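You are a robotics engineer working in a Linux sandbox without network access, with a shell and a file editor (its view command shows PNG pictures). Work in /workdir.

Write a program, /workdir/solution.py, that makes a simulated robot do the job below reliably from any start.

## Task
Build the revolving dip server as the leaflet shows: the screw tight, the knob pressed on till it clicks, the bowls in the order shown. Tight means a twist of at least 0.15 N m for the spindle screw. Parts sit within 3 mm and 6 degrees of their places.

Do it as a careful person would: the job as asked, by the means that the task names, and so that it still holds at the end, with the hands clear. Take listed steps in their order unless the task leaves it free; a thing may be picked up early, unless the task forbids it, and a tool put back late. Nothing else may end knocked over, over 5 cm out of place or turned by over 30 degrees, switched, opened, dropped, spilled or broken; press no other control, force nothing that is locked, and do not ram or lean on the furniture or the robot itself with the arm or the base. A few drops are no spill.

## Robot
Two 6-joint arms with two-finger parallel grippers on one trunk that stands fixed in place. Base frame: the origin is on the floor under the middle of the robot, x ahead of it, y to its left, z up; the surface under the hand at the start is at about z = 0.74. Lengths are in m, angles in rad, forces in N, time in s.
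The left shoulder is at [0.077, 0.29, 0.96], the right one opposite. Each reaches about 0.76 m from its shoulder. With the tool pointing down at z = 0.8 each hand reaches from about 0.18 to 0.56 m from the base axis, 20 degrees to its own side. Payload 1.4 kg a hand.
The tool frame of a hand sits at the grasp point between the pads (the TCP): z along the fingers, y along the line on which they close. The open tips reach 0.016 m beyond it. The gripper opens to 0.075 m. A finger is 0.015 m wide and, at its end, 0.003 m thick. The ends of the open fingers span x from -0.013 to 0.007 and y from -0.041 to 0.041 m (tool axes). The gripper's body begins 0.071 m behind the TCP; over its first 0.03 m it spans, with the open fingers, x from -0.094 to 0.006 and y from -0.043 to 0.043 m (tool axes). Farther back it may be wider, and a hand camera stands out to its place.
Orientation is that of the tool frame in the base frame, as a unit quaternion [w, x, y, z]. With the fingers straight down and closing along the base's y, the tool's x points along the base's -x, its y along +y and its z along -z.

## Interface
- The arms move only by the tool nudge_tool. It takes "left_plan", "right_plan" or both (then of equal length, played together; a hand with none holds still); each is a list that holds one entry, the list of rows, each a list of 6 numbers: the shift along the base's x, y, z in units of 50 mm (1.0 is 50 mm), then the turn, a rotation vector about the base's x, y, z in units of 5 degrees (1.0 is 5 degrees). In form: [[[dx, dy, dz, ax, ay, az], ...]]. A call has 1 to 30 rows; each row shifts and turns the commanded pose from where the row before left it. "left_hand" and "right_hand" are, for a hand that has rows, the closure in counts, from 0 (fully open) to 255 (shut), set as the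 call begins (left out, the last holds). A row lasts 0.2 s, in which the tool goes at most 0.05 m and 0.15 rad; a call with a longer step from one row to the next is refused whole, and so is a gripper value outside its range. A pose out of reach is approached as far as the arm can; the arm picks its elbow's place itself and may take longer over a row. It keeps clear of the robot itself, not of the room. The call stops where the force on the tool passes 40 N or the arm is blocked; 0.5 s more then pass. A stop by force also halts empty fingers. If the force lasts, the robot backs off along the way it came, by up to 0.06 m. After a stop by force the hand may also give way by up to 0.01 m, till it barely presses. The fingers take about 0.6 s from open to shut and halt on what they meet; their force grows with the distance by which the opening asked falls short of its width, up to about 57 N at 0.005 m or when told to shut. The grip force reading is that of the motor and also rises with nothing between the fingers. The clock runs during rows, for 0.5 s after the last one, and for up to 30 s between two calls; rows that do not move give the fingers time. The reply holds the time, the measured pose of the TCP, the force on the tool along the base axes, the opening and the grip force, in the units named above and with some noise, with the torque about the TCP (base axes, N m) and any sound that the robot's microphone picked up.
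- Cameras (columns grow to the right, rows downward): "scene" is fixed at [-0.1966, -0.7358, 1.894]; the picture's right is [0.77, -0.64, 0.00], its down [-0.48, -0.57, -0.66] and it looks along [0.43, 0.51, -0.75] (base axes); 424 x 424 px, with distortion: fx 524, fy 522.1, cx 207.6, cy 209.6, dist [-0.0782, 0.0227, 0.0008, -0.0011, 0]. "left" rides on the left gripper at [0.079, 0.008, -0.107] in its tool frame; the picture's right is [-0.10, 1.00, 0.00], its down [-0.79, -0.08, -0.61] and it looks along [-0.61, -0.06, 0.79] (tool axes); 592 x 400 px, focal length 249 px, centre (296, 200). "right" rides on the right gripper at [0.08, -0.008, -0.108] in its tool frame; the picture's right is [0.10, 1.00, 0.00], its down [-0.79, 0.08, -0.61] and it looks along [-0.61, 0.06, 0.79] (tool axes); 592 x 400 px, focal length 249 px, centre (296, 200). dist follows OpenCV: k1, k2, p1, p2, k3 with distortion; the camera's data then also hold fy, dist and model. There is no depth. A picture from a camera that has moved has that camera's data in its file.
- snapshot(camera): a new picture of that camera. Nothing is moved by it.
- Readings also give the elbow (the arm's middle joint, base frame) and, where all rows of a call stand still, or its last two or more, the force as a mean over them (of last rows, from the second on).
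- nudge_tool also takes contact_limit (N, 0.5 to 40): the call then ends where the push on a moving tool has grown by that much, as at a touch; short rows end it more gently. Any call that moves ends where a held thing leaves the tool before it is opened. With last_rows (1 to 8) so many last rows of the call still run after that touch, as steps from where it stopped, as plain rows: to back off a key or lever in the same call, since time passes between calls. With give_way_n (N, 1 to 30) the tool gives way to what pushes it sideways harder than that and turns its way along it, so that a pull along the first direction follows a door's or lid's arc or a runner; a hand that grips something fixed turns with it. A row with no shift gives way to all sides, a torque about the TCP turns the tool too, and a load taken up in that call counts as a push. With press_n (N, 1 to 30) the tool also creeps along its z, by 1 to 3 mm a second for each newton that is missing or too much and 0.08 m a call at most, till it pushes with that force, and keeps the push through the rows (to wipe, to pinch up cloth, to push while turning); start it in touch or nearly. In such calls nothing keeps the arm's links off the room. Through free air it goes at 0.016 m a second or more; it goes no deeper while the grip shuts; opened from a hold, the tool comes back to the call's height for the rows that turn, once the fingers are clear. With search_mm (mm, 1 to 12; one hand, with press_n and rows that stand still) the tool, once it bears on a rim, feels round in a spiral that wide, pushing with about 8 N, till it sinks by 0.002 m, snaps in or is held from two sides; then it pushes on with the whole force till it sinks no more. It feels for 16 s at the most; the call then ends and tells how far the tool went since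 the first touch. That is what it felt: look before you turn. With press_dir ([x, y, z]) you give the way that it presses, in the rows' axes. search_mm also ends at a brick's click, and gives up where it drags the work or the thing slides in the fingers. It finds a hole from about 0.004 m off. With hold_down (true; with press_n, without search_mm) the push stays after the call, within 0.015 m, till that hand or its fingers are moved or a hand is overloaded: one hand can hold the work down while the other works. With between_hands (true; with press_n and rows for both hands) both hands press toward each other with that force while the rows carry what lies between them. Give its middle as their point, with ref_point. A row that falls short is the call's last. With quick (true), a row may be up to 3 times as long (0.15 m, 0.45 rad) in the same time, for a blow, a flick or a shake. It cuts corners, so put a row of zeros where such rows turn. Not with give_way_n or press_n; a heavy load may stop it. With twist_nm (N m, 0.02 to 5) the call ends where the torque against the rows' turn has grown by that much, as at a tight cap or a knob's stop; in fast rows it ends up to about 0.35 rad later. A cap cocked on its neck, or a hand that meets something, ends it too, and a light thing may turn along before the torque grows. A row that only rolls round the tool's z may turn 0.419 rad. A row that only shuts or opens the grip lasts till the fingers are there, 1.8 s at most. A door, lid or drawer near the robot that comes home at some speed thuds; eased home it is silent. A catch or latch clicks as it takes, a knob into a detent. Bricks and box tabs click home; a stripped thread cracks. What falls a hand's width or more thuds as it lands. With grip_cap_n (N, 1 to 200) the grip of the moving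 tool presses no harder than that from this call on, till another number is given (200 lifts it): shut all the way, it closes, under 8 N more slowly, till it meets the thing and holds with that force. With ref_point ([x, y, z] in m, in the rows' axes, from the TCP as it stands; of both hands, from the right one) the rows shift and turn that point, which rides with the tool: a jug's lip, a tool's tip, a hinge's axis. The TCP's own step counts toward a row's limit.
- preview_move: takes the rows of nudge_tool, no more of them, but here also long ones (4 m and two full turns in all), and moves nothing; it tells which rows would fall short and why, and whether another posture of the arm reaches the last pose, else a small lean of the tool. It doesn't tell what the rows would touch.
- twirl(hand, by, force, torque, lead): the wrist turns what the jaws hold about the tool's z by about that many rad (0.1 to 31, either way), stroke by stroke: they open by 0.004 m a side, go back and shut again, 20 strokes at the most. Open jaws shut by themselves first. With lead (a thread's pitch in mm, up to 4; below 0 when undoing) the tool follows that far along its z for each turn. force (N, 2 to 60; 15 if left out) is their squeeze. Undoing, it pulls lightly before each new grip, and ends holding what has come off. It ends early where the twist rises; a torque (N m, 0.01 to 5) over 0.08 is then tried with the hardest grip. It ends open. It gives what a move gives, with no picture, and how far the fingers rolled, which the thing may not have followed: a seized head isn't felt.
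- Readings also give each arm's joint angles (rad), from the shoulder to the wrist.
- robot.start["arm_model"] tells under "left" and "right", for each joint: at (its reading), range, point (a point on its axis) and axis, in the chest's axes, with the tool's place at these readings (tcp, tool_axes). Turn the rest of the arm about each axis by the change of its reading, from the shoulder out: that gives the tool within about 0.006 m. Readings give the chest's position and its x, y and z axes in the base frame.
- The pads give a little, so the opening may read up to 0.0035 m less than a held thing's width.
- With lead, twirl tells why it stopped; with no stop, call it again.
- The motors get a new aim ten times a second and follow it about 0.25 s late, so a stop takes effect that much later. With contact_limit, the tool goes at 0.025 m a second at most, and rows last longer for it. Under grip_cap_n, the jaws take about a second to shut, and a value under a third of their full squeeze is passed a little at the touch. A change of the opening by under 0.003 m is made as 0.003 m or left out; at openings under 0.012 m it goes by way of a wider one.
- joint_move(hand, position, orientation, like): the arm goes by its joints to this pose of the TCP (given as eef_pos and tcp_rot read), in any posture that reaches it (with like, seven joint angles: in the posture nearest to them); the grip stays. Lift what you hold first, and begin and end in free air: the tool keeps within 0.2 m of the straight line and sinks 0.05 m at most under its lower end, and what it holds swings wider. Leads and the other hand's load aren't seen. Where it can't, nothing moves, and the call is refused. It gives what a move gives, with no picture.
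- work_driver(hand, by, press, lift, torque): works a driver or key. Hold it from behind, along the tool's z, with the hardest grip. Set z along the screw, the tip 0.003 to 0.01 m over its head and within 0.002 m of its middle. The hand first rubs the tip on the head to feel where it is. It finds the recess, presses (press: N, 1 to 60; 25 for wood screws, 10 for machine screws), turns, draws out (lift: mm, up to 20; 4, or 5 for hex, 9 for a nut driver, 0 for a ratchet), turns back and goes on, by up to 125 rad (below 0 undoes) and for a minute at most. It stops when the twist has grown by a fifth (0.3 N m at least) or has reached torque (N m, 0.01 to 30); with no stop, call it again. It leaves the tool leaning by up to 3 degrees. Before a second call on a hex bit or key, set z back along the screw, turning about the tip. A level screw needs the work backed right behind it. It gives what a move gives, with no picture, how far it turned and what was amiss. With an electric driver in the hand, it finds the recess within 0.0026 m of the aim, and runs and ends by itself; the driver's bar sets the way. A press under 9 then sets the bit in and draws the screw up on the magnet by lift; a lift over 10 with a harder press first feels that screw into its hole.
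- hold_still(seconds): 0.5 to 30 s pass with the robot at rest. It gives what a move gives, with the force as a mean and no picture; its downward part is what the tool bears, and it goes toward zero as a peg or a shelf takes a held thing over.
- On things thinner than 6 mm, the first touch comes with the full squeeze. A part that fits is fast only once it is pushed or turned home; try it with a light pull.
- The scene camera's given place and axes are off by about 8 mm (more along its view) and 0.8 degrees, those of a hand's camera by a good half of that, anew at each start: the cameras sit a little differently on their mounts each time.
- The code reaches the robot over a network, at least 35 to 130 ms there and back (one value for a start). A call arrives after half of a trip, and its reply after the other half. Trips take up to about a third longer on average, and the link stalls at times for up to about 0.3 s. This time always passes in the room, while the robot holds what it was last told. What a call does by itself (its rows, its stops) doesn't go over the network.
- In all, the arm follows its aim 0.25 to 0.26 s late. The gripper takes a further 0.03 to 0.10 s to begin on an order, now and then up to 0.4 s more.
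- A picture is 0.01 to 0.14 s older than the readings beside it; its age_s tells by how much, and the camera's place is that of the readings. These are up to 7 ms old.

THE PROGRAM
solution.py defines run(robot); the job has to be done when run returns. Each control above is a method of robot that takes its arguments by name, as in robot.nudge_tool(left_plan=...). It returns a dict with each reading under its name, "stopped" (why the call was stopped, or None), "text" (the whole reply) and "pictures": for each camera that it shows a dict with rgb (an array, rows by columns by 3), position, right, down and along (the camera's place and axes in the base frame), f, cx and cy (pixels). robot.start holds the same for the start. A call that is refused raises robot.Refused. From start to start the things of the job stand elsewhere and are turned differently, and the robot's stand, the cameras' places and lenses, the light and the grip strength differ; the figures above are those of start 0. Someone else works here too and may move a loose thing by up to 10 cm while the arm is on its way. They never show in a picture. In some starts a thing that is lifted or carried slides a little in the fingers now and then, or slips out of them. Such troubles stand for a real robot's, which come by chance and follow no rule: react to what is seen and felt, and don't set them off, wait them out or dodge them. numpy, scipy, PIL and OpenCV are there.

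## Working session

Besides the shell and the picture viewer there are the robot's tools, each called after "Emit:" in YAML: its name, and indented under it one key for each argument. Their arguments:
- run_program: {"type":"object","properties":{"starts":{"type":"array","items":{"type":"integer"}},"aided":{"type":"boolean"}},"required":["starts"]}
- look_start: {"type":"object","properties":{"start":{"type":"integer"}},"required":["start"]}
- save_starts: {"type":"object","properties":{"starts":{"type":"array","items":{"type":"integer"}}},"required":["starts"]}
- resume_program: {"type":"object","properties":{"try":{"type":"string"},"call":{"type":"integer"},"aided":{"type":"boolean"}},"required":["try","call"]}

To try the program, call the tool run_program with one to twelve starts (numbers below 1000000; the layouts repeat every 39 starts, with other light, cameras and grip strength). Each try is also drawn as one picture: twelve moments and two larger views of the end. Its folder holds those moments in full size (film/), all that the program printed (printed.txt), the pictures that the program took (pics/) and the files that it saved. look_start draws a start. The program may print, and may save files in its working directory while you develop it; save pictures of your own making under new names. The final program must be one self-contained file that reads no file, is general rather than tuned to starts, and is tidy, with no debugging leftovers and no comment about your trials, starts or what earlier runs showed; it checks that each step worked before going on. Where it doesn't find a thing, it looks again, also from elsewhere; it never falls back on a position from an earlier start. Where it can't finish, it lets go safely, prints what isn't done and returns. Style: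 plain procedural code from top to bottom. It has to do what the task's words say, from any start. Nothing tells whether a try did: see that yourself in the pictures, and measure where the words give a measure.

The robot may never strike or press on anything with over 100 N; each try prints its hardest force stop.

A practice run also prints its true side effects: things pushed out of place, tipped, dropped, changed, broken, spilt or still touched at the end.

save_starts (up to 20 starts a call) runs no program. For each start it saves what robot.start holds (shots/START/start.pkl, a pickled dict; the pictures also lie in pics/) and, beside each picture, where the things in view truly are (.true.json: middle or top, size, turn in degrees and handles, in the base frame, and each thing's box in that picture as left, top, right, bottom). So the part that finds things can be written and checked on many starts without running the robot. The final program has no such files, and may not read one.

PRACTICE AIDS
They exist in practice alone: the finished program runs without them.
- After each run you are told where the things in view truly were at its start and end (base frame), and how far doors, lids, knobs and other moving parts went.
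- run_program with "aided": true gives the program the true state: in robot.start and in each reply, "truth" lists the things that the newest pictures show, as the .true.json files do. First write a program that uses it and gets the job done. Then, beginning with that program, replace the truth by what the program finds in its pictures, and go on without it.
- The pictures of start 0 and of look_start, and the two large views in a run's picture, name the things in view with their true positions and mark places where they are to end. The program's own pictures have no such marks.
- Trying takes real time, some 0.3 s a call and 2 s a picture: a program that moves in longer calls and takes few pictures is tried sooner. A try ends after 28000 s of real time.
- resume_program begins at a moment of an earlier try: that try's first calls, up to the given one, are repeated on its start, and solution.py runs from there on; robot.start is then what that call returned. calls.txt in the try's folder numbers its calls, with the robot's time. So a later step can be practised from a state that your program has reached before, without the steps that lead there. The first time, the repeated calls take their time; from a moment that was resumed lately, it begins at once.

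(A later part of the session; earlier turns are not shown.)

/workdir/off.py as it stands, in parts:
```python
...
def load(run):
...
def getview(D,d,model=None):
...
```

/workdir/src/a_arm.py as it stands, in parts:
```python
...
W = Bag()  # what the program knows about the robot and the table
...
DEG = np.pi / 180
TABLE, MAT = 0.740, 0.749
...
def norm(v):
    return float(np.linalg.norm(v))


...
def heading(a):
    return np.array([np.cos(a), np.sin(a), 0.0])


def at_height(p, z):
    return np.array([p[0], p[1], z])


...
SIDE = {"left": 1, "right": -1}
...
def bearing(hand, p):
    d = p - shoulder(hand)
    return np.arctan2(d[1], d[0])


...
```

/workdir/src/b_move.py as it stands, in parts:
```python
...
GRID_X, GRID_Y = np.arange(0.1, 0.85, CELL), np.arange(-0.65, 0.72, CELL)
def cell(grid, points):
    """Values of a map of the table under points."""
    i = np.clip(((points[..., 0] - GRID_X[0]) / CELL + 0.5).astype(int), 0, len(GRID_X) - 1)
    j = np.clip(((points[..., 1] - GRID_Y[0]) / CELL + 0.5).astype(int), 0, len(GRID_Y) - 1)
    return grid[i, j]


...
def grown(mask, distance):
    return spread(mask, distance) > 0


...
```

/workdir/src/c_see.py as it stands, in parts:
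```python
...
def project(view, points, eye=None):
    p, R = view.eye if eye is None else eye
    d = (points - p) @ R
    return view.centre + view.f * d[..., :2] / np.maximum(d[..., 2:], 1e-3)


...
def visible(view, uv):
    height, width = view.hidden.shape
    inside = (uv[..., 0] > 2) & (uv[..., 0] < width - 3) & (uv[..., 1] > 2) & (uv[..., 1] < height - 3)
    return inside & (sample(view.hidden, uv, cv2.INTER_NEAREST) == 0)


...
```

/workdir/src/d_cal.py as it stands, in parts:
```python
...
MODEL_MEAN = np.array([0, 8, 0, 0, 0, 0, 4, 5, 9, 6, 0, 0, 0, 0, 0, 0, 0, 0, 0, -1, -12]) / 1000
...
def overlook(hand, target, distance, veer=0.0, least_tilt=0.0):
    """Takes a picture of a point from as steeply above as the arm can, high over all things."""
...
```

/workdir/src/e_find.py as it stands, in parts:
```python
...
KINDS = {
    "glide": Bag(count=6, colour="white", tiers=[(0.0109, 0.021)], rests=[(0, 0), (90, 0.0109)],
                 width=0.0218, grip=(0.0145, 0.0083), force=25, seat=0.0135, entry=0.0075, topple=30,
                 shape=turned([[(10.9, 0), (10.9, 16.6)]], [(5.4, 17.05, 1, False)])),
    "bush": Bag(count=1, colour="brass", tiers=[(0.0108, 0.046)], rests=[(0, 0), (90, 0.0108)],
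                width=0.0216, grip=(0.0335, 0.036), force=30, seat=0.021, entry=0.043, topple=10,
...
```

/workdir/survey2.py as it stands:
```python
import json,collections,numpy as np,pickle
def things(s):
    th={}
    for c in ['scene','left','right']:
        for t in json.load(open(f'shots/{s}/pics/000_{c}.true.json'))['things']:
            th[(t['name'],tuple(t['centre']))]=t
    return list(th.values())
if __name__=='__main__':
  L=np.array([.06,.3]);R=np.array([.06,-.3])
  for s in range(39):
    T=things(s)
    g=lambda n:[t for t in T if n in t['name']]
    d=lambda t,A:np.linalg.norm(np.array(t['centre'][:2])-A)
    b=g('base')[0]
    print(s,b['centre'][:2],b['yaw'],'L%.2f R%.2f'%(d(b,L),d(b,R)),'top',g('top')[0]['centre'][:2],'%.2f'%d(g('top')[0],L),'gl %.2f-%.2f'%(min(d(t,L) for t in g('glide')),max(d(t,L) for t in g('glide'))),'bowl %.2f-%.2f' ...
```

```bash
cd /workdir && ls && wc -l src/*.py && cat build.sh
```

```text
L.sh
an1.py
an2.py
an3.py
an4.py
build.sh
cov.py
cov2.py
det.py
e1.py
e2.py
e3.py
e4.py
e5.py
ed.py
err.py
fing.py
fit0.py
hv.py
hv2.py
hv3.py
hv4.py
lagan.py
leaf.py
ly.py
mont.py
mp.py
off.py
old
pics
pl.py
rep.py
rf.py
runs
runs_006_start0.pkl
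runs_006_start9.pkl
shots
shp.py
solution.py
src
src_bak_c6
src_bak_c7
start0
survey.py
survey2.py
sz.py
t.py
t1.py
t2.py
t3.py
t4.py
tg.py
up.py
v
vw.py
   181 src/a_arm.py
   239 src/b_move.py
   182 src/c_see.py
   187 src/d_cal.py
    63 src/dev.py
    43 src/dev0.py
    35 src/dev1.py
   320 src/e_find.py
   246 src/f_plan.py
   273 src/g_act.py
   309 src/h_job.py
    34 src/kin.py
     1 src/state22.py
    13 src/x1.py
    56 src/x2.py
    66 src/x3.py
    85 src/x4.py
    13 src/x5.py
    24 src/x6.py
     1 src/xf.py
    56 src/xlib.py
  2427 total
#!/bin/bash
# usage: build.sh x1  -> dev build
cat src/[a-h]_*.py src/dev.py src/$1.py > solution.py; python3 -c "import solution"
```

```bash
cd /workdir && cat src/h_job.py && cat src/xf.py && cat src/dev.py
```

```text
# ---------------------------------------------------------------- the job

def look_about(hand):
    """Nine pictures of the hand's half of the table; each new search takes them from elsewhere."""
    shift, swing = [(0, 0), (0.04, 0.4), (-0.03, -0.4)][W.searches % 3]
    views = []
    for x, y, yaw in ((0.2, 0.15, 0), (0.05, 0.15, 0), (-0.11, 0.15, 0), (-0.16, 0.05, -80), (-0.17, 0.26, -80),
                      (-0.17, 0.28, 80), (-0.11, 0.38, 0), (0.05, 0.38, 0), (0.2, 0.38, 0)):
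        target = W.middle + [x + shift, (y + shift) * SIDE[hand], 0]
        veer = np.clip((yaw * DEG * SIDE[hand] or swing) - bearing(hand, target), -1.5, 1.5)
        views.append(overlook(hand, target, 0.36, veer))
    return [view for view in views if view]


def list_parts(views, sought=None):
    """Renews the maps and the list of loose parts."""
    map_table(views)
    W.loose, W.stale = take_stock(views, 0.012, sought), False
    name_woods([part for part in W.loose if part.kind == "bowl"])
    known = sum(relief_of(part) for part in W.loose if part.kind != "washer") + near(W.base, 0.115)
    W.clutter = grown(grown(~W.bare & ~grown(known > 0, 0.008), -0.004), 0.004)
    note('stock', [(p.kind, p.p.round(3), 'lies' * int(lies(p))) for p in W.loose])  #D


def calibrate_and_survey():
    """Calibrates both arms on the base and looks over the table; the pictures, or None if the base was moved meanwhile."""
    first, views = find_base(), []
    W.middle = W.base
    for hand in sorted(SIDE, key=lambda hand: hand != first):
        if not calibrate_arm(hand, [(0.25, 0, 0), (0.22, 60, 0), (0.22, -60, 0), (0.24, 0, 30), (0.2, -30, 10)]):
            return None
        own = look_about(hand)
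        learn_tint(hand, own)
        views += own
    view, (earlier, p, _) = overlook(first, W.base + 0.02 * UP, 0.25), W.sightings[0]
    eye = place_camera(earlier, W.arm[first].model)
    found = view and fit_base(view, W.base, 0.016)
    note('same base', found and ((found.p - eye[0] - eye[1] @ p) * 1e3).round(1))  #D
    return views if found and norm(found.p - eye[0] - eye[1] @ p) < 0.006 else None


def get_to_know(robot):
    """Learns where the hands truly are, and finds all parts."""
    begin(robot)
    views = calibrate_and_survey() or calibrate_and_survey() or calibrate_and_survey()
    if not views:
        raise Unfinished("the arms could not be calibrated on the base")
    for landmarks in (True, False):
        for view in views:
            develop(view)
        if landmarks:
            map_table(views)
            note_landmarks(take_stock(views, 0.016))
            update_models()
    list_parts(views)


def search(kind):
    """Looks over the whole table anew."""
    note('SEARCH', kind)  #D
    hands = sorted(SIDE, key=lambda hand: W.arm[hand].parked)
    find_server(hands[0])
    list_parts([view for hand in hands for view in look_about(hand)], kind)
    W.searches += 1


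def out_of_reach(p):
    return np.hypot(max(0, apart(p, shoulder("left")) - 0.44), max(0, apart(p, shoulder("right")) - 0.5))


def draw_base_near():
    """Slides the base by its spindle over bare table to where both arms reach it better, if there is such a place."""
    room = elbow_room((W.bare & (W.ground < TABLE + 0.001)) | near(W.base, 0.112))
    apart_from_tall = elbow_room((relief() < 0.772) | near(W.base, 0.105))
    goals = [W.base + shift for shift in lattice(0.18, 0.005) if cell(apart_from_tall, W.base + shift) > 0.125
             and cell(room, np.linspace(W.base, W.base + shift, 20)).min() > 0.105]
    goal = min(goals + [W.base], key=lambda p: out_of_reach(p) + 0.1 * apart(p, W.base))
    note('drag', W.base, goal, out_of_reach(W.base), out_of_reach(goal))  #D
    if out_of_reach(W.base) - out_of_reach(goal) < 0.04:
        return
    weigh_obstacles()
    point = 0.05 * UP
    cost, hand, yaw, tilt = min((sum(stance_cost(hand, p + point, 0.022, yaw, tilt) for p in (W.base, goal)), hand, yaw, tilt)
                                for hand in SIDE for yaw in YAWS for tilt in TILTS[7:])
    R = attitude(yaw, tilt)
    point -= R @ pad(R)
    if cost == np.inf:
        return
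    open_jaws(hand, 0.022)
    travel(hand, W.base + point + 0.05 * UP, R)
    approach(hand, W.base + point + 0.035 * UP, R, 0.01)
    if fit_server(look(hand), 0.02):
        if descend(hand, W.base + point, R, 0.025) and shut_jaws(hand, 0.0136, 40):
            beyond = goal + 0.02 * unit(goal - W.base)
            follow(hand, [(p + point, R) for p in np.linspace(W.base, beyond, 8)[1:]], 0.01)
            follow(hand, [tool_pose(hand)], 0.01)
            W.bare |= near(W.base, 0.112)
            W.base = at_height(tool_pose(hand)[0] - point, TABLE)
            note('dragged', W.base, goal)  #D
        open_jaws(hand, 0.022)
        rise(hand, 0.04)
    find_server(hand)


def choose_move(seat):
    """The next move toward filling a seat, or None. Glides that lie come last."""
    parts = [part for part in W.loose if part.kind == seat.kind and part.wood == seat.wood]
    if seat.kind == "glide":
        parts = [part for part in parts if not lies(part)] or parts
        for part in parts:
            if lies(part) and not part.ball_seen:
                find_ball(part)
    move = best_move(parts, seat) if parts else None
    if move is None:
        note('NO WAY', seat.kind, [part.p for part in parts])  #D
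        W.empty += [middle_of(part) for part in parts]
        W.stale = True
    return move


def bring(move, seat):
    """Takes a part to a free spot, or into its seat. The top hides the server, so the empty hand looks at that first."""
    note('move', seat.kind, move.hand, '%.1f' % move.cost, move.loose.p.round(3), np.degrees([*angles_of(move.take), *angles_of(move.put), move.grasp.skew]).round(), move.goal and move.goal.p.round(3))  #D
    hand, yaw, is_top = move.hand, angles_of(move.put)[0], seat.kind == "top"
    seen = is_top and come_to_seat(hand, seat, move.put)
    if is_top and not seen:
        W.barred.append((hand, place_of(seat), move.put))
        return
    if not take(move):
        return
    W.heard, lag = [], W.arm[hand].lag
    rise(hand, 0.035 if is_top else 0.018)
    if is_top:
        approach(hand, *tool_pose(hand), 0.005)
    fit_held(look(hand))
    truth('lifted', seat.kind, in_hand(hand, tool_pose(hand)))  #D
    R = upright(hand, yaw)
    if move.goal:
        put_down(hand, move.goal, move.put)
    else:
        if is_top:
            seen = travel(hand, seen.p + (KINDS["top"].entry + 0.025) * UP - R @ W.arm[hand].held.p, R) and seen
        else:
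            seen = come_to_seat(hand, seat, R)
        if seen and insert(hand, seat, yaw, seen.p):
            leave_in_seat(hand, seat, lag)
        else:
            note('NOT IN', seat.kind)  #D
            W.barred.append((hand, place_of(seat), move.put))
            set_aside(hand)
    if is_top:
        W.arm[hand].lag = lag


def leave_in_seat(hand, seat, lag):
    """Lets go of a part in its seat, after pressing it home if it is the knob, and makes sure that it sits."""
    if seat.kind == "knob":
        press(hand, range(8, 37, 4))
    part = in_hand(hand, tool_pose(hand))
    if seat.kind == "top":
        W.arm[hand].lag, W.base_yaw = lag, np.arctan2(part.R[1, 0], part.R[0, 0])
        follow(hand, [tool_pose(hand)], 0.005)
    let_go(hand)
    W.fitted.append(seat)
    home = sits(look(hand), seat)
    truth('released', seat.kind, part)  #D
    if not home:
        check_seats(hand, [seat])


def install(seat):
    """Fits a part in a seat, and starts over where it slips, isn't found or doesn't sit."""
    if is_fitted(seat.kind, seat.offset): return  #D
    checkpoint(seat.kind)  #D
    for _ in range(14):
        if seat in W.fitted:
            return
        if W.stale:
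            search(seat.kind)
        move = choose_move(seat)
        try:
            if move:
                bring(move, seat)
        except Slipped:
            place = in_hand(move.hand, tool_pose(move.hand)).p
            note('SLIPPED', seat.kind, place)  #D
            W.arm[move.hand].lag, W.stale = LAG, True
            let_go(move.hand)
            if apart(place, place_of(seat)) < 0.02:
                check_seats(move.hand, [seat])
    if seat not in W.fitted:
        raise Unfinished(f"the {seat.wood + ' ' if seat.wood else ''}{seat.kind} could not be fitted")


def install_all(seats):
    """Fits some parts in their order, then makes sure that they all still sit."""
    if is_fitted('top') and seats[0].kind == 'glide': return  #D
    for _ in range(3):
        for seat in seats:
            install(seat)
        check_seats(min(SIDE, key=lambda hand: W.arm[hand].parked), seats)
        if all(seat in W.fitted for seat in seats):
            return
    raise Unfinished(f"the {seats[0].kind}s did not stay in their places")


PITCH, THREAD = 0.00125, 0.0067  # how far the screw goes down in a turn, and in all


def screw_pose(hand, height, veer, tilt):
    R = attitude(bearing(hand, W.base) + veer, tilt)
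    return at_height(W.base, height) - R @ pad(R), R


def tighten(seat):
    """Turns the screw down with the fingers, stroke by stroke, till it holds against their twist twice running."""
    if getattr(W, 'tight', False): return  #D
    checkpoint('tighten')  #D
    hand, spec = min(SIDE, key=lambda hand: apart(shoulder(hand), W.base)), KINDS["screw"]
    for sweep, tilt in ((s * DEG, t * DEG) for s in (90, 75, 60, 45, 30) for t in (14, 20, 26, 32)):
        if min(slack(hand, *screw_pose(hand, 0.84, veer, tilt)) for veer in np.linspace(-sweep, sweep, 7)) > 0.04:
            break
    turns, stops, misses = 0.0, 0, 0
    open_jaws(hand, spec.width)
    while turns < 10 and misses < 5:
        seat.offset = 0, 0, spec.seat - min(PITCH * turns, THREAD)
        height = TABLE + seat.offset[2] + spec.grip[0] - 0.0015
        travel(hand, *screw_pose(hand, height + 0.03, sweep, tilt))
        approach(hand, *screw_pose(hand, height + 0.016, sweep, tilt), 0.01)
        view = look(hand)
        server = fit_server(view) or fit_server(view, 0.02, 36)
        if server is None:
            misses += 1
            find_server(hand)
            continue
        height += server.p[2] - TABLE
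        firm = turns > 4.2
        if descend(hand, *screw_pose(hand, height, sweep, tilt), 0.0105) and shut_jaws(hand, spec.width, 200 if firm else 28):
            start = wrap(angles_of(tool_pose(hand)[1])[0] - bearing(hand, W.base))
            follow(hand, [screw_pose(hand, height, veer, tilt) for veer in np.arange(sweep, -sweep - 0.01, -7 * DEG)[1:]],
                   **({"twist_nm": 0.27 if turns < 7 else 0.19} if firm else {}))
            stroke = start - wrap(angles_of(tool_pose(hand)[1])[0] - bearing(hand, W.base))
            stops = stops + 1 if "torque" in (W.reply["stopped"] or "") else 0
            turns += max(stroke / (2 * np.pi), 0.05)
            note('stroke', '%.0f %.2f' % (stroke / DEG, turns), W.reply[hand + '_wrist_torque'], opening(hand), W.reply[hand + '_finger_force'], [(t['yaw'], t['foot_top_z']) for t in true('screw') + true('base')])  #D
        else:
            note('MISSED HEAD', opening(hand), tool_pose(hand)[0] - screw_pose(hand, height, sweep, tilt)[0])  #D
            misses += 1
        open_jaws(hand, spec.width)
        rise(hand, 0.025)
        if stops > 1 and (stroke < 30 * DEG or stops > 3):
            seat.offset = 0, 0, spec.seat - THREAD
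            if sits(look(hand), seat):
                W.tight = True  #D
                return
    raise Unfinished("the screw did not come tight")


def click_knob(seat):
    """Takes hold of the knob again and presses it till it has clicked."""
    for _ in range(3):
        if clicked():
            return
        W.fitted.remove(seat)
        move = best_move([loose_part("knob", place_of(seat), np.eye(3))], seat)
        if move and take(move):
            press(move.hand, range(12, 45, 4))
            let_go(move.hand)
        W.fitted.append(seat)
    if not clicked():
        raise Unfinished("the knob did not click")


def build():
    install_all([seat_for("glide", pocket) for pocket in POCKETS] + [seat_for("bush")])
    screw, knob = seat_for("screw"), seat_for("knob")
    for seat in (seat_for("top"), seat_for("washer"), screw):
        install(seat)
    screw = [s for s in W.fitted if s.kind == 'screw'][0]  #D
    tighten(screw)
    install(knob)
    click_knob(knob)
    install_all([seat_for("bowl", recess, wood) for recess, wood in zip(RECESSES, WOODS)])


def withdraw():
    """Puts down whatever is still held and takes both hands clear."""
    for hand, arm in W.arm.items():
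        try:
            if arm.held:
                set_aside(hand)
            if not arm.parked:
                park(hand)
        except Unfinished as trouble:
            open_jaws(hand, 0.06)
            print("Not done:", trouble)


def run(robot):
    try:
        get_to_know(robot)
        draw_base_near()
        build()
        print("The dip server is built.")
    except Unfinished as trouble:
        print("Not done:", trouble)
    withdraw()
def run(robot): dev_run(robot, _run)


# ---- development logging
import pickle, time, traceback, zlib, base64
LOG, NOTES, VIEWS, CHECK = [], [], [], []
def note(*a):
    with np.printoptions(precision=4, suppress=True, linewidth=200):
        NOTES.append('[%d] ' % getattr(getattr(W, 'robot', 0), 'n', 0) + ' '.join(('%.4f' % x) if isinstance(x, float) else str(x) for x in a).replace('array', ''))
def extra(r): return [x for x in r['text'].split('\n') if not x.startswith(('left_','right_','t:','chest','right joints','left joints','stops so far','stopped in row'))]
class Spy:
    def __init__(s, robot): s.r = robot; s.start = robot.start; s.Refused = robot.Refused; s.n = 0; s.truth = robot.start.get('truth')
    def __getattr__(s, name):
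        def call(**k):
            r = getattr(s.r, name)(**k); s.n += 1
            if r.get('truth'): s.truth = r['truth']
            LOG.append(dict(n=s.n, call=name, args=k, r={a: b for a, b in r.items() if a not in ('pictures', 'text', 'truth')}, extra=extra(r)))
            if name != 'snapshot' and (extra(r) or r['stopped']): note('!', str(r['stopped']).replace('; the commanded pose is now the measured one', ''), extra(r))
            return r
        return call
_look = look
def look(hand):
    v = _look(hand)
    d = {k: getattr(v, k) for k in ('hand', 'q', 'tool', 'width', 'f', 'mount', 'centre')}
    held = W.arm[hand].held
    d.update(n=W.robot.n, model=W.arm[hand].model.copy(), truth=W.robot.truth, tag=traceback.extract_stack()[-2].name + '/' + traceback.extract_stack()[-3].name,
             held=held and Bag(**vars(held)), base=getattr(W, 'base', None), yaw=getattr(W, 'base_yaw', None), fitted=list(W.fitted))
    VIEWS.append(d); v.n = W.robot.n
    return v
def true(name): return [t for t in W.robot.truth or [] if name in t['name'].split()[-1]]
def truth(label, kind, part, goal=None):
    """believed against true place of a part, relative to the server if a goal is given"""
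    if part is None or not true(kind): return note('  ', label, kind, 'unseen' if part else 'NONE', *([] if goal is None else ['believed', ((part.p - goal) * 1e3).round(1)]))
    c = part.p + part.R[:, 2] * KINDS[kind].height / 2
    t = min(true(kind), key=lambda t: norm(c - t['centre']))
    out = ['err', ((c - t['centre']) * 1e3).round(1), 'tilt', t['tilt'], round(lean_of(part.R)[0] / DEG), 'z', t['foot_top_z']]
    b = true('base') or true('top')
    if goal is not None and b:
        seat = at_height(np.array(b[0]['centre']) + goal - W.base, goal[2])
        out += ['believed', ((part.p - goal) * 1e3).round(1), 'true', ((t['centre'] - part.R[:, 2] * KINDS[kind].height / 2 - seat) * 1e3).round(1)]
    note('  ', label, kind, *out)
def st(hand, label):
    note('  ', label, hand, (tool_pose(hand)[0] * 1e3).round(1), 'F', W.reply[hand + '_force'], 'w', opening(hand), 'gf', W.reply[hand + '_finger_force'])
def checkpoint(label):
    S = {k: v for k, v in vars(W).items() if k not in ('robot', 'reply', 'sightings', 'landmarks', 'costs', 'obstacles')}
    S['loose'] = [Bag(**{k: v for k, v in vars(p).items() if k not in ('seen', 'view')}) for p in W.loose]
    CHECK.append((W.robot.n, label, zlib.compress(pickle.dumps(S), 9))); note('=====', len(CHECK) - 1, label, 't=%.0f' % W.reply['t'])
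def restore(robot, n, blob):
    vars(W).update(pickle.loads(zlib.decompress(base64.b64decode(blob)))); W.robot, W.reply = robot, robot.start; robot.n = n
    if 'left_eef_pos' not in W.reply: W.reply = robot.hold_still(seconds=.5)
def dev_run(robot, job):
    t0 = time.time()
    try:
        job(Spy(robot))
    except Exception:
        note(traceback.format_exc()); print(traceback.format_exc()[-500:])
    finally:
        note('real time', time.time() - t0)
        open('notes.txt', 'w').write('\n'.join(NOTES) + '\n')
        pickle.dump(dict(log=LOG, views=VIEWS, truth0=robot.start.get('truth'), models={h: W.arm[h].model for h in SIDE}, check=CHECK,
                         tints={h: getattr(W.arm[h], 'tint', None) for h in SIDE},
                         sightings=[(v.n, p, R) for v, p, R in getattr(W, 'sightings', [])],
                         mounts={h: (W.arm[h].mount, W.arm[h].mount_weight) for h in SIDE}), open('log.pkl', 'wb'))
_run = run
```

```bash
cd /workdir && cat cov2.py && cat src/d_cal.py | sed -n 95,190p
```

```text
from off import *
from survey2 import things
import off
D=load('022_start13'); V={h:getview(D,[d for d in D['views'] if 'look_about' in d['tag'] and d['hand']==h][0]) for h in SIDE}
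for h in SIDE: W.arm[h].model=MODEL_MEAN.copy()
cur={}
def travel(hand,p,R): cur[hand]=(p,R); return True
def look(hand):
    v=Bag(**vars(V[hand])); p,R=cur[hand]; v.eye=(p+R@v.mount[0],R@v.mount[1]); v.grip=(p,R); return v
off.travel=travel; off.look=look
TH={s:(list(things(s).values()) if isinstance(things(s),dict) else things(s)) for s in range(39)}
grid=np.stack(np.broadcast_arrays(GRID_X[:,None],GRID_Y[None,:],.755),-1)
ims=[];labs=[];worst=[]
for s in range(39):
  for k in (0,1,2):
    W.searches=k
    W.middle=at_height([t for t in TH[s] if 'base' in t['name']][0]['centre'],TABLE)
    vs=[v for h in SIDE for v in off.look_about(h)]
    n=sum(grown(visible(v,project(v,grid))&(np.linalg.norm(grid-v.eye[0],axis=2)<1.9*(v.eye[0][2]-.755)),-.012).astype(int) for v in vs)
    P=np.array([t['centre'] for t in TH[s] if any(k in t['name'].split()[-1] for k in KINDS)])
    ring=np.vstack([P+r*heading(a) for a in np.arange(8)*np.pi/4 for r in (.05,.1)]); ring=ring[ring[:,0]>.15]
    worst.append((s,k,len(vs),cell(n,P).min(),(cell(n,ring)<2).mean(),(cell(n,ring)<1).mean()))
    if k==0 and s in (13,3,21,35):
        im=cv2.applyColorMap((np.minimum(n,5)*50).astype(np.uint8),cv2.COLORMAP_VIRIDIS)
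        for x,y,_ in P: cv2.circle(im,(int((y-GRID_Y[0])/CELL),int((x-GRID_X[0])/CELL)),2,(0,0,255),-1)
        ims.append(np.ascontiguousarray(im[::-1,::-1])); labs.append(str(s))
w=np.array(worst)
for k in (0,1,2): u=w[w[:,1]==k]; print(k,'views',u[:,2].min(),'min count',np.bincount(u[:,3].astype(int)),'ring<2 %.3f ring<1 %.3f'%(u[:,4].mean(),u[:,5].mean()))
mont(ims,'v/a.png',2,1.0,labs)
for s,k,nv,c,_,_ in w:
    if c<2:
        W.searches=int(k); W.middle=at_height([t for t in TH[s] if 'base' in t['name']][0]['centre'],TABLE)
        vs=[v for h in SIDE for v in off.look_about(h)]
        n=sum(grown(visible(v,project(v,grid))&(np.linalg.norm(grid-v.eye[0],axis=2)<1.9*(v.eye[0][2]-.755)),-.012).astype(int) for v in vs)
        print(s,k,W.middle,[(t['name'],t['centre']) for t in TH[s] if any(k in t['name'].split()[-1] for k in KINDS) and cell(n,np.array(t['centre']))<2])
            out.append((hits - hits.mean(0)).ravel() / 0.0015)
        for hand, model in models.items():
            out += [np.delete((model - MODEL_MEAN) / MODEL_DOUBT, MOUNT),
                    W.arm[hand].mount_weight @ (model[MOUNT] - W.arm[hand].mount)]
        return np.concatenate(out)

    start = np.r_[W.arm["left"].model, W.arm["right"].model, W.base[:2], W.base_yaw]
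    x = least_squares(misfit, start, x_scale=0.01, max_nfev=10, loss="soft_l1", f_scale=3).x
    W.arm["left"].model, W.arm["right"].model = x[:21], x[21:42]
    W.base, W.base_yaw = at_height(x[42:44], TABLE), x[44]


def add_sighting(view, found):
    p, R = view.eye
    W.sightings.append((view, R.T @ (found.p - p), R.T @ found.R))
    update_models()


def viewpoint(target, distance, yaw, tilt):
    """Tool pose that shows a point in the clear part of the picture, above the fingers."""
    R = attitude(yaw, tilt)
    return target - R @ (distance * np.array([-0.35, 0, 0.937]) + CAMERA), R


def overlook(hand, target, distance, veer=0.0, least_tilt=0.0):
    """Takes a picture of a point from as steeply above as the arm can, high over all things."""
    for back in (0, 0.03, -0.03, 0.06, -0.06, 0.1, 0.15, 0.2):
        aim = target - back * heading(bearing(hand, target))
        for tilt in np.arange(least_tilt, 36 * DEG, 5 * DEG):
            p, R = viewpoint(aim, distance, bearing(hand, target) + veer, tilt)
            p[2] = max(p[2], 0.89)
            if slack(hand, p, R) > 0 and p[0] > 0.17 and p[0] - 0.1 * R[0, 2] + 0.08 * R[0, 0] > 0.12:
                return look(hand) if travel(hand, p, R) else None
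    return None


def find_base():
    """Begins the calibration afresh: looks about with each hand in turn till the base is seen whole."""
    W.sightings, W.landmarks = [], []
    for arm in W.arm.values():
        arm.model = MODEL_MEAN.copy()
        arm.model[MOUNT] = arm.mount
    for x, y in ((0.46, 0.05), (0.58, 0.05), (0.36, 0.05), (0.5, 0.2), (0.5, -0.1)):
        for hand in SIDE:
            target = np.array([x, y, TABLE])
            for _ in range(2):
                view = overlook(hand, target, 0.3)
                target = spot_base(view) if view else None
                found = fit_base(view, target) if target is not None else None
                if found:
                    W.base, W.base_yaw = found.p, np.arctan2(found.R[1, 0], found.R[0, 0])
                    add_sighting(view, found)
                    return hand
                if target is None:
                    break
    raise Unfinished("the server base was not found")


def calibrate_arm(hand, stations):
    """Looks at the base from several sides to learn where the hand truly is; False if it saw too little."""
    good = 0
    for distance, veer, tilt in stations:
        view = overlook(hand, W.base + 0.02 * UP, distance, veer * DEG, tilt * DEG)
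        if view is None:
            continue
        known = sum(s[0].hand == hand for s in W.sightings) > 1
        guess = W.base if known else spot_base(view)
        found = fit_base(view, guess, 0.016 if known else 0.03) if guess is not None else None
        if found:
            add_sighting(view, found)
            good += 1
    return good > 2


def begin(robot):
    """Parks both hands and calibrates their cameras."""
    W.robot, W.reply, W.heard = robot, robot.start, []
    W.ground, W.loose, W.fitted, W.searches, W.stale = None, [], [], 0, False
    W.barred, W.empty = [], []  # stances that have failed, and places where a part was sought in vain
    W.arm = {hand: Bag(command=read_pose(hand), model=MODEL_MEAN.copy(), lag=LAG, held=None, parked=False,
                       mount=np.zeros(6), mount_weight=np.diag(1 / MODEL_DOUBT[MOUNT])) for hand in SIDE}
    for hand in SIDE:
        W.reply = robot.joint_move(hand=hand, position=robot.start[hand + "_eef_pos"], orientation=robot.start[hand + "_tcp_rot"],
                                   like=robot.start[hand + "_joint angles"])
    for hand in SIDE:
        park(hand)
    for hand in SIDE:
        for x in (0.42, 0.5, 0.36):
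            view = overlook(hand, np.array([x, 0.3 * SIDE[hand], TABLE]), 0.3)
            if view and calibrate_mount(hand, view):
                break
        else:
            raise Unfinished(f"the {hand} fingers were not made out")
```

```bash
cd /workdir && cat > cov3.py <<'EOF'
from off import *
from survey2 import things
TH={s:(list(things(s).values()) if isinstance(things(s),dict) else things(s)) for s in range(39)}
rows=[]
for s in range(39):
    b=np.array([t for t in TH[s] if 'base' in t['name']][0]['centre'])
    P=np.array([t['centre'] for t in TH[s] if any(k in t['name'].split()[-1] for k in KINDS)])
    d=P-b
    rows.append((s,*b[:2],d[:,0].min(),d[:,0].max(),d[:,1].min(),d[:,1].max(),P[:,0].min(),P[:,0].max(),P[:,1].min(),P[:,1].max()))
np.set_printoptions(precision=2,suppress=True,linewidth=200)
r=np.array(rows); print(r[np.argsort(r[:,3])][:12]); print(r.min(0)); print(r.max(0))
EOF
python3 cov3.py; python3 cov2.py | tail -22 | cut -c1-220
```

```text
[[13.    0.45 -0.05 -0.26  0.05 -0.42  0.36  0.2   0.51 -0.47  0.31]
 [24.    0.55 -0.05 -0.25  0.06 -0.43  0.39  0.29  0.6  -0.48  0.35]
 [12.    0.47  0.06 -0.25  0.07 -0.43  0.39  0.22  0.54 -0.37  0.45]
 [26.    0.57  0.13 -0.23  0.05 -0.46  0.39  0.34  0.62 -0.33  0.52]
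 [33.    0.45  0.11 -0.22  0.09 -0.44  0.42  0.23  0.54 -0.33  0.53]
 [34.    0.59 -0.04 -0.22  0.08 -0.44  0.41  0.37  0.67 -0.48  0.37]
 [ 2.    0.54  0.05 -0.21  0.08 -0.41  0.42  0.33  0.62 -0.36  0.47]
 [11.    0.48  0.16 -0.2   0.11 -0.44  0.42  0.28  0.59 -0.28  0.58]
 [37.    0.59  0.05 -0.2   0.07 -0.45  0.39  0.39  0.66 -0.4   0.43]
 [36.    0.63  0.06 -0.19  0.08 -0.43  0.41  0.44  0.71 -0.37  0.47]
 [35.    0.59 -0.04 -0.19  0.09 -0.43  0.39  0.41  0.69 -0.47  0.35]
 [ 6.    0.41  0.16 -0.19  0.13 -0.43  0.41  0.22  0.53 -0.27  0.56]]
[ 0.    0.36 -0.06 -0.26  0.05 -0.47  0.34  0.2   0.51 -0.48  0.31]
[38.    0.63  0.17 -0.09  0.19 -0.38  0.47  0.44  0.71 -0.25  0.58]
0 views 18.0 min count [ 2  1  4 27  5] ring<2 0.026 ring<1 0.009
1 views 18.0 min count [ 1  1  7 26  4] ring<2 0.025 ring<1 0.004
2 views 17.0 min count [ 0  2 28  8  1] ring<2 0.022 ring<1 0.005
11.0 1.0 [0.478 0.159 0.74 ] [('ball glide', [0.278, 0.582, 0.759])]
12.0 0.0 [0.471 0.06  0.74 ] [('ball glide', [0.225, 0.434, 0.759])]
24.0 0.0 [ 0.545 -0.047  0.74 ] [('ball glide', [0.294, 0.33, 0.751])]
24.0 2.0 [ 0.545 -0.047  0.74 ] [('ball glide', [0.294, 0.33, 0.751])]
26.0 0.0 [0.573 0.133 0.74 ] [('oak dip bowl', [0.367, -0.325, 0.764])]
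26.0 1.0 [0.573 0.133 0.74 ] [('oak dip bowl', [0.367, -0.325, 0.764])]
26.0 2.0 [0.573 0.133 0.74 ] [('oak dip bowl', [0.367, -0.325, 0.764])]
```

```bash
cd /workdir && cat > cov4.py <<'EOF'
from off import *
from survey2 import things
import off,sys
D=load('022_start13'); V={h:getview(D,[d for d in D['views'] if 'look_about' in d['tag'] and d['hand']==h][0]) for h in SIDE}
for h in SIDE: W.arm[h].model=MODEL_MEAN.copy()
cur={}
def travel(hand,p,R): cur[hand]=(p,R); return True
def look(hand):
    v=Bag(**vars(V[hand])); p,R=cur[hand]; v.eye=(p+R@v.mount[0],R@v.mount[1]); v.grip=(p,R); return v
off.travel=travel; off.look=look
TH={s:(list(things(s).values()) if isinstance(things(s),dict) else things(s)) for s in range(39)}
grid=np.stack(np.broadcast_arrays(GRID_X[:,None],GRID_Y[None,:],.755),-1)
def about(hand,L,k):
    shift, swing = [(0, 0), (0.04, 0.4), (-0.03, -0.4)][k]
    views=[]
    for x,y,yaw in L:
        target = W.middle + [x + shift, (y + shift) * SIDE[hand], 0]
        veer = np.clip((yaw * DEG * SIDE[hand] or swing) - bearing(hand, target), -1.5, 1.5)
        views.append(overlook(hand, target, 0.36, veer))
    return [v for v in views if v]
A=((0.2, 0.15, 0), (0.05, 0.15, 0), (-0.11, 0.15, 0), (-0.16, 0.05, -80), (-0.17, 0.26, -80),(-0.17, 0.28, 80), (-0.11, 0.38, 0), (0.05, 0.38, 0), (0.2, 0.38, 0))
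B=((0.2, 0.15, 0), (0.05, 0.15, 0), (-0.11, 0.15, 0), (-0.16, 0.05, -80), (-0.2, 0.26, -80),(-0.2, 0.28, 80), (-0.2, 0.4, 0), (-0.08, 0.38, 0), (0.05, 0.38, 0), (0.2, 0.38, 0))
C=((0.2, 0.15, 0), (0.05, 0.15, 0), (-0.11, 0.15, 0), (-0.16, 0.05, -80), (-0.2, 0.26, -80),(-0.21, 0.3, 80), (-0.15, 0.38, 0), (0.02, 0.38, 0), (0.18, 0.38, 0))
E=((0.18, 0.15, 0), (0.02, 0.15, 0), (-0.14, 0.15, 0), (-0.16, 0.05, -80), (-0.2, 0.28, -80),(-0.21, 0.34, 80), (-0.15, 0.38, 0), (0.02, 0.38, 0), (0.18, 0.38, 0))
for name,L in (('B',B),('C',C),('E',E)):
  worst=[]
  for s in range(39):
    W.middle=at_height([t for t in TH[s] if 'base' in t['name']][0]['centre'],TABLE)
    vs=[v for h in SIDE for v in about(h,L,0)]
    n=sum(grown(visible(v,project(v,grid))&(np.linalg.norm(grid-v.eye[0],axis=2)<1.9*(v.eye[0][2]-.755)),-.012).astype(int) for v in vs)
    P=np.array([t['centre'] for t in TH[s] if any(k in t['name'].split()[-1] for k in KINDS)])
    ring=np.vstack([P+r*heading(a) for a in np.arange(8)*np.pi/4 for r in (.05,.1)]); ring=ring[ring[:,0]>.15]
    worst.append((s,len(vs),cell(n,P).min(),(cell(n,ring)<2).mean(),(cell(n,ring)<1).mean()))
  u=np.array(worst); print(name,'views',u[:,1].min(),'min count',np.bincount(u[:,2].astype(int)),'ring<2 %.3f ring<1 %.3f'%(u[:,3].mean(),u[:,4].mean()),u[u[:,2]<2][:,0])
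EOF
time python3 cov4.py
```

```text
B views 17.0 min count [ 0  2  2  6 28  1] ring<2 0.011 ring<1 0.000 [24. 26.]
C views 17.0 min count [ 0  1  2 28  8] ring<2 0.010 ring<1 0.003 [26.]
E views 18.0 min count [ 0  0  2 24 13] ring<2 0.008 ring<1 0.002 []
real	0m34.805s
user	0m23.755s
sys	0m9.928s
```

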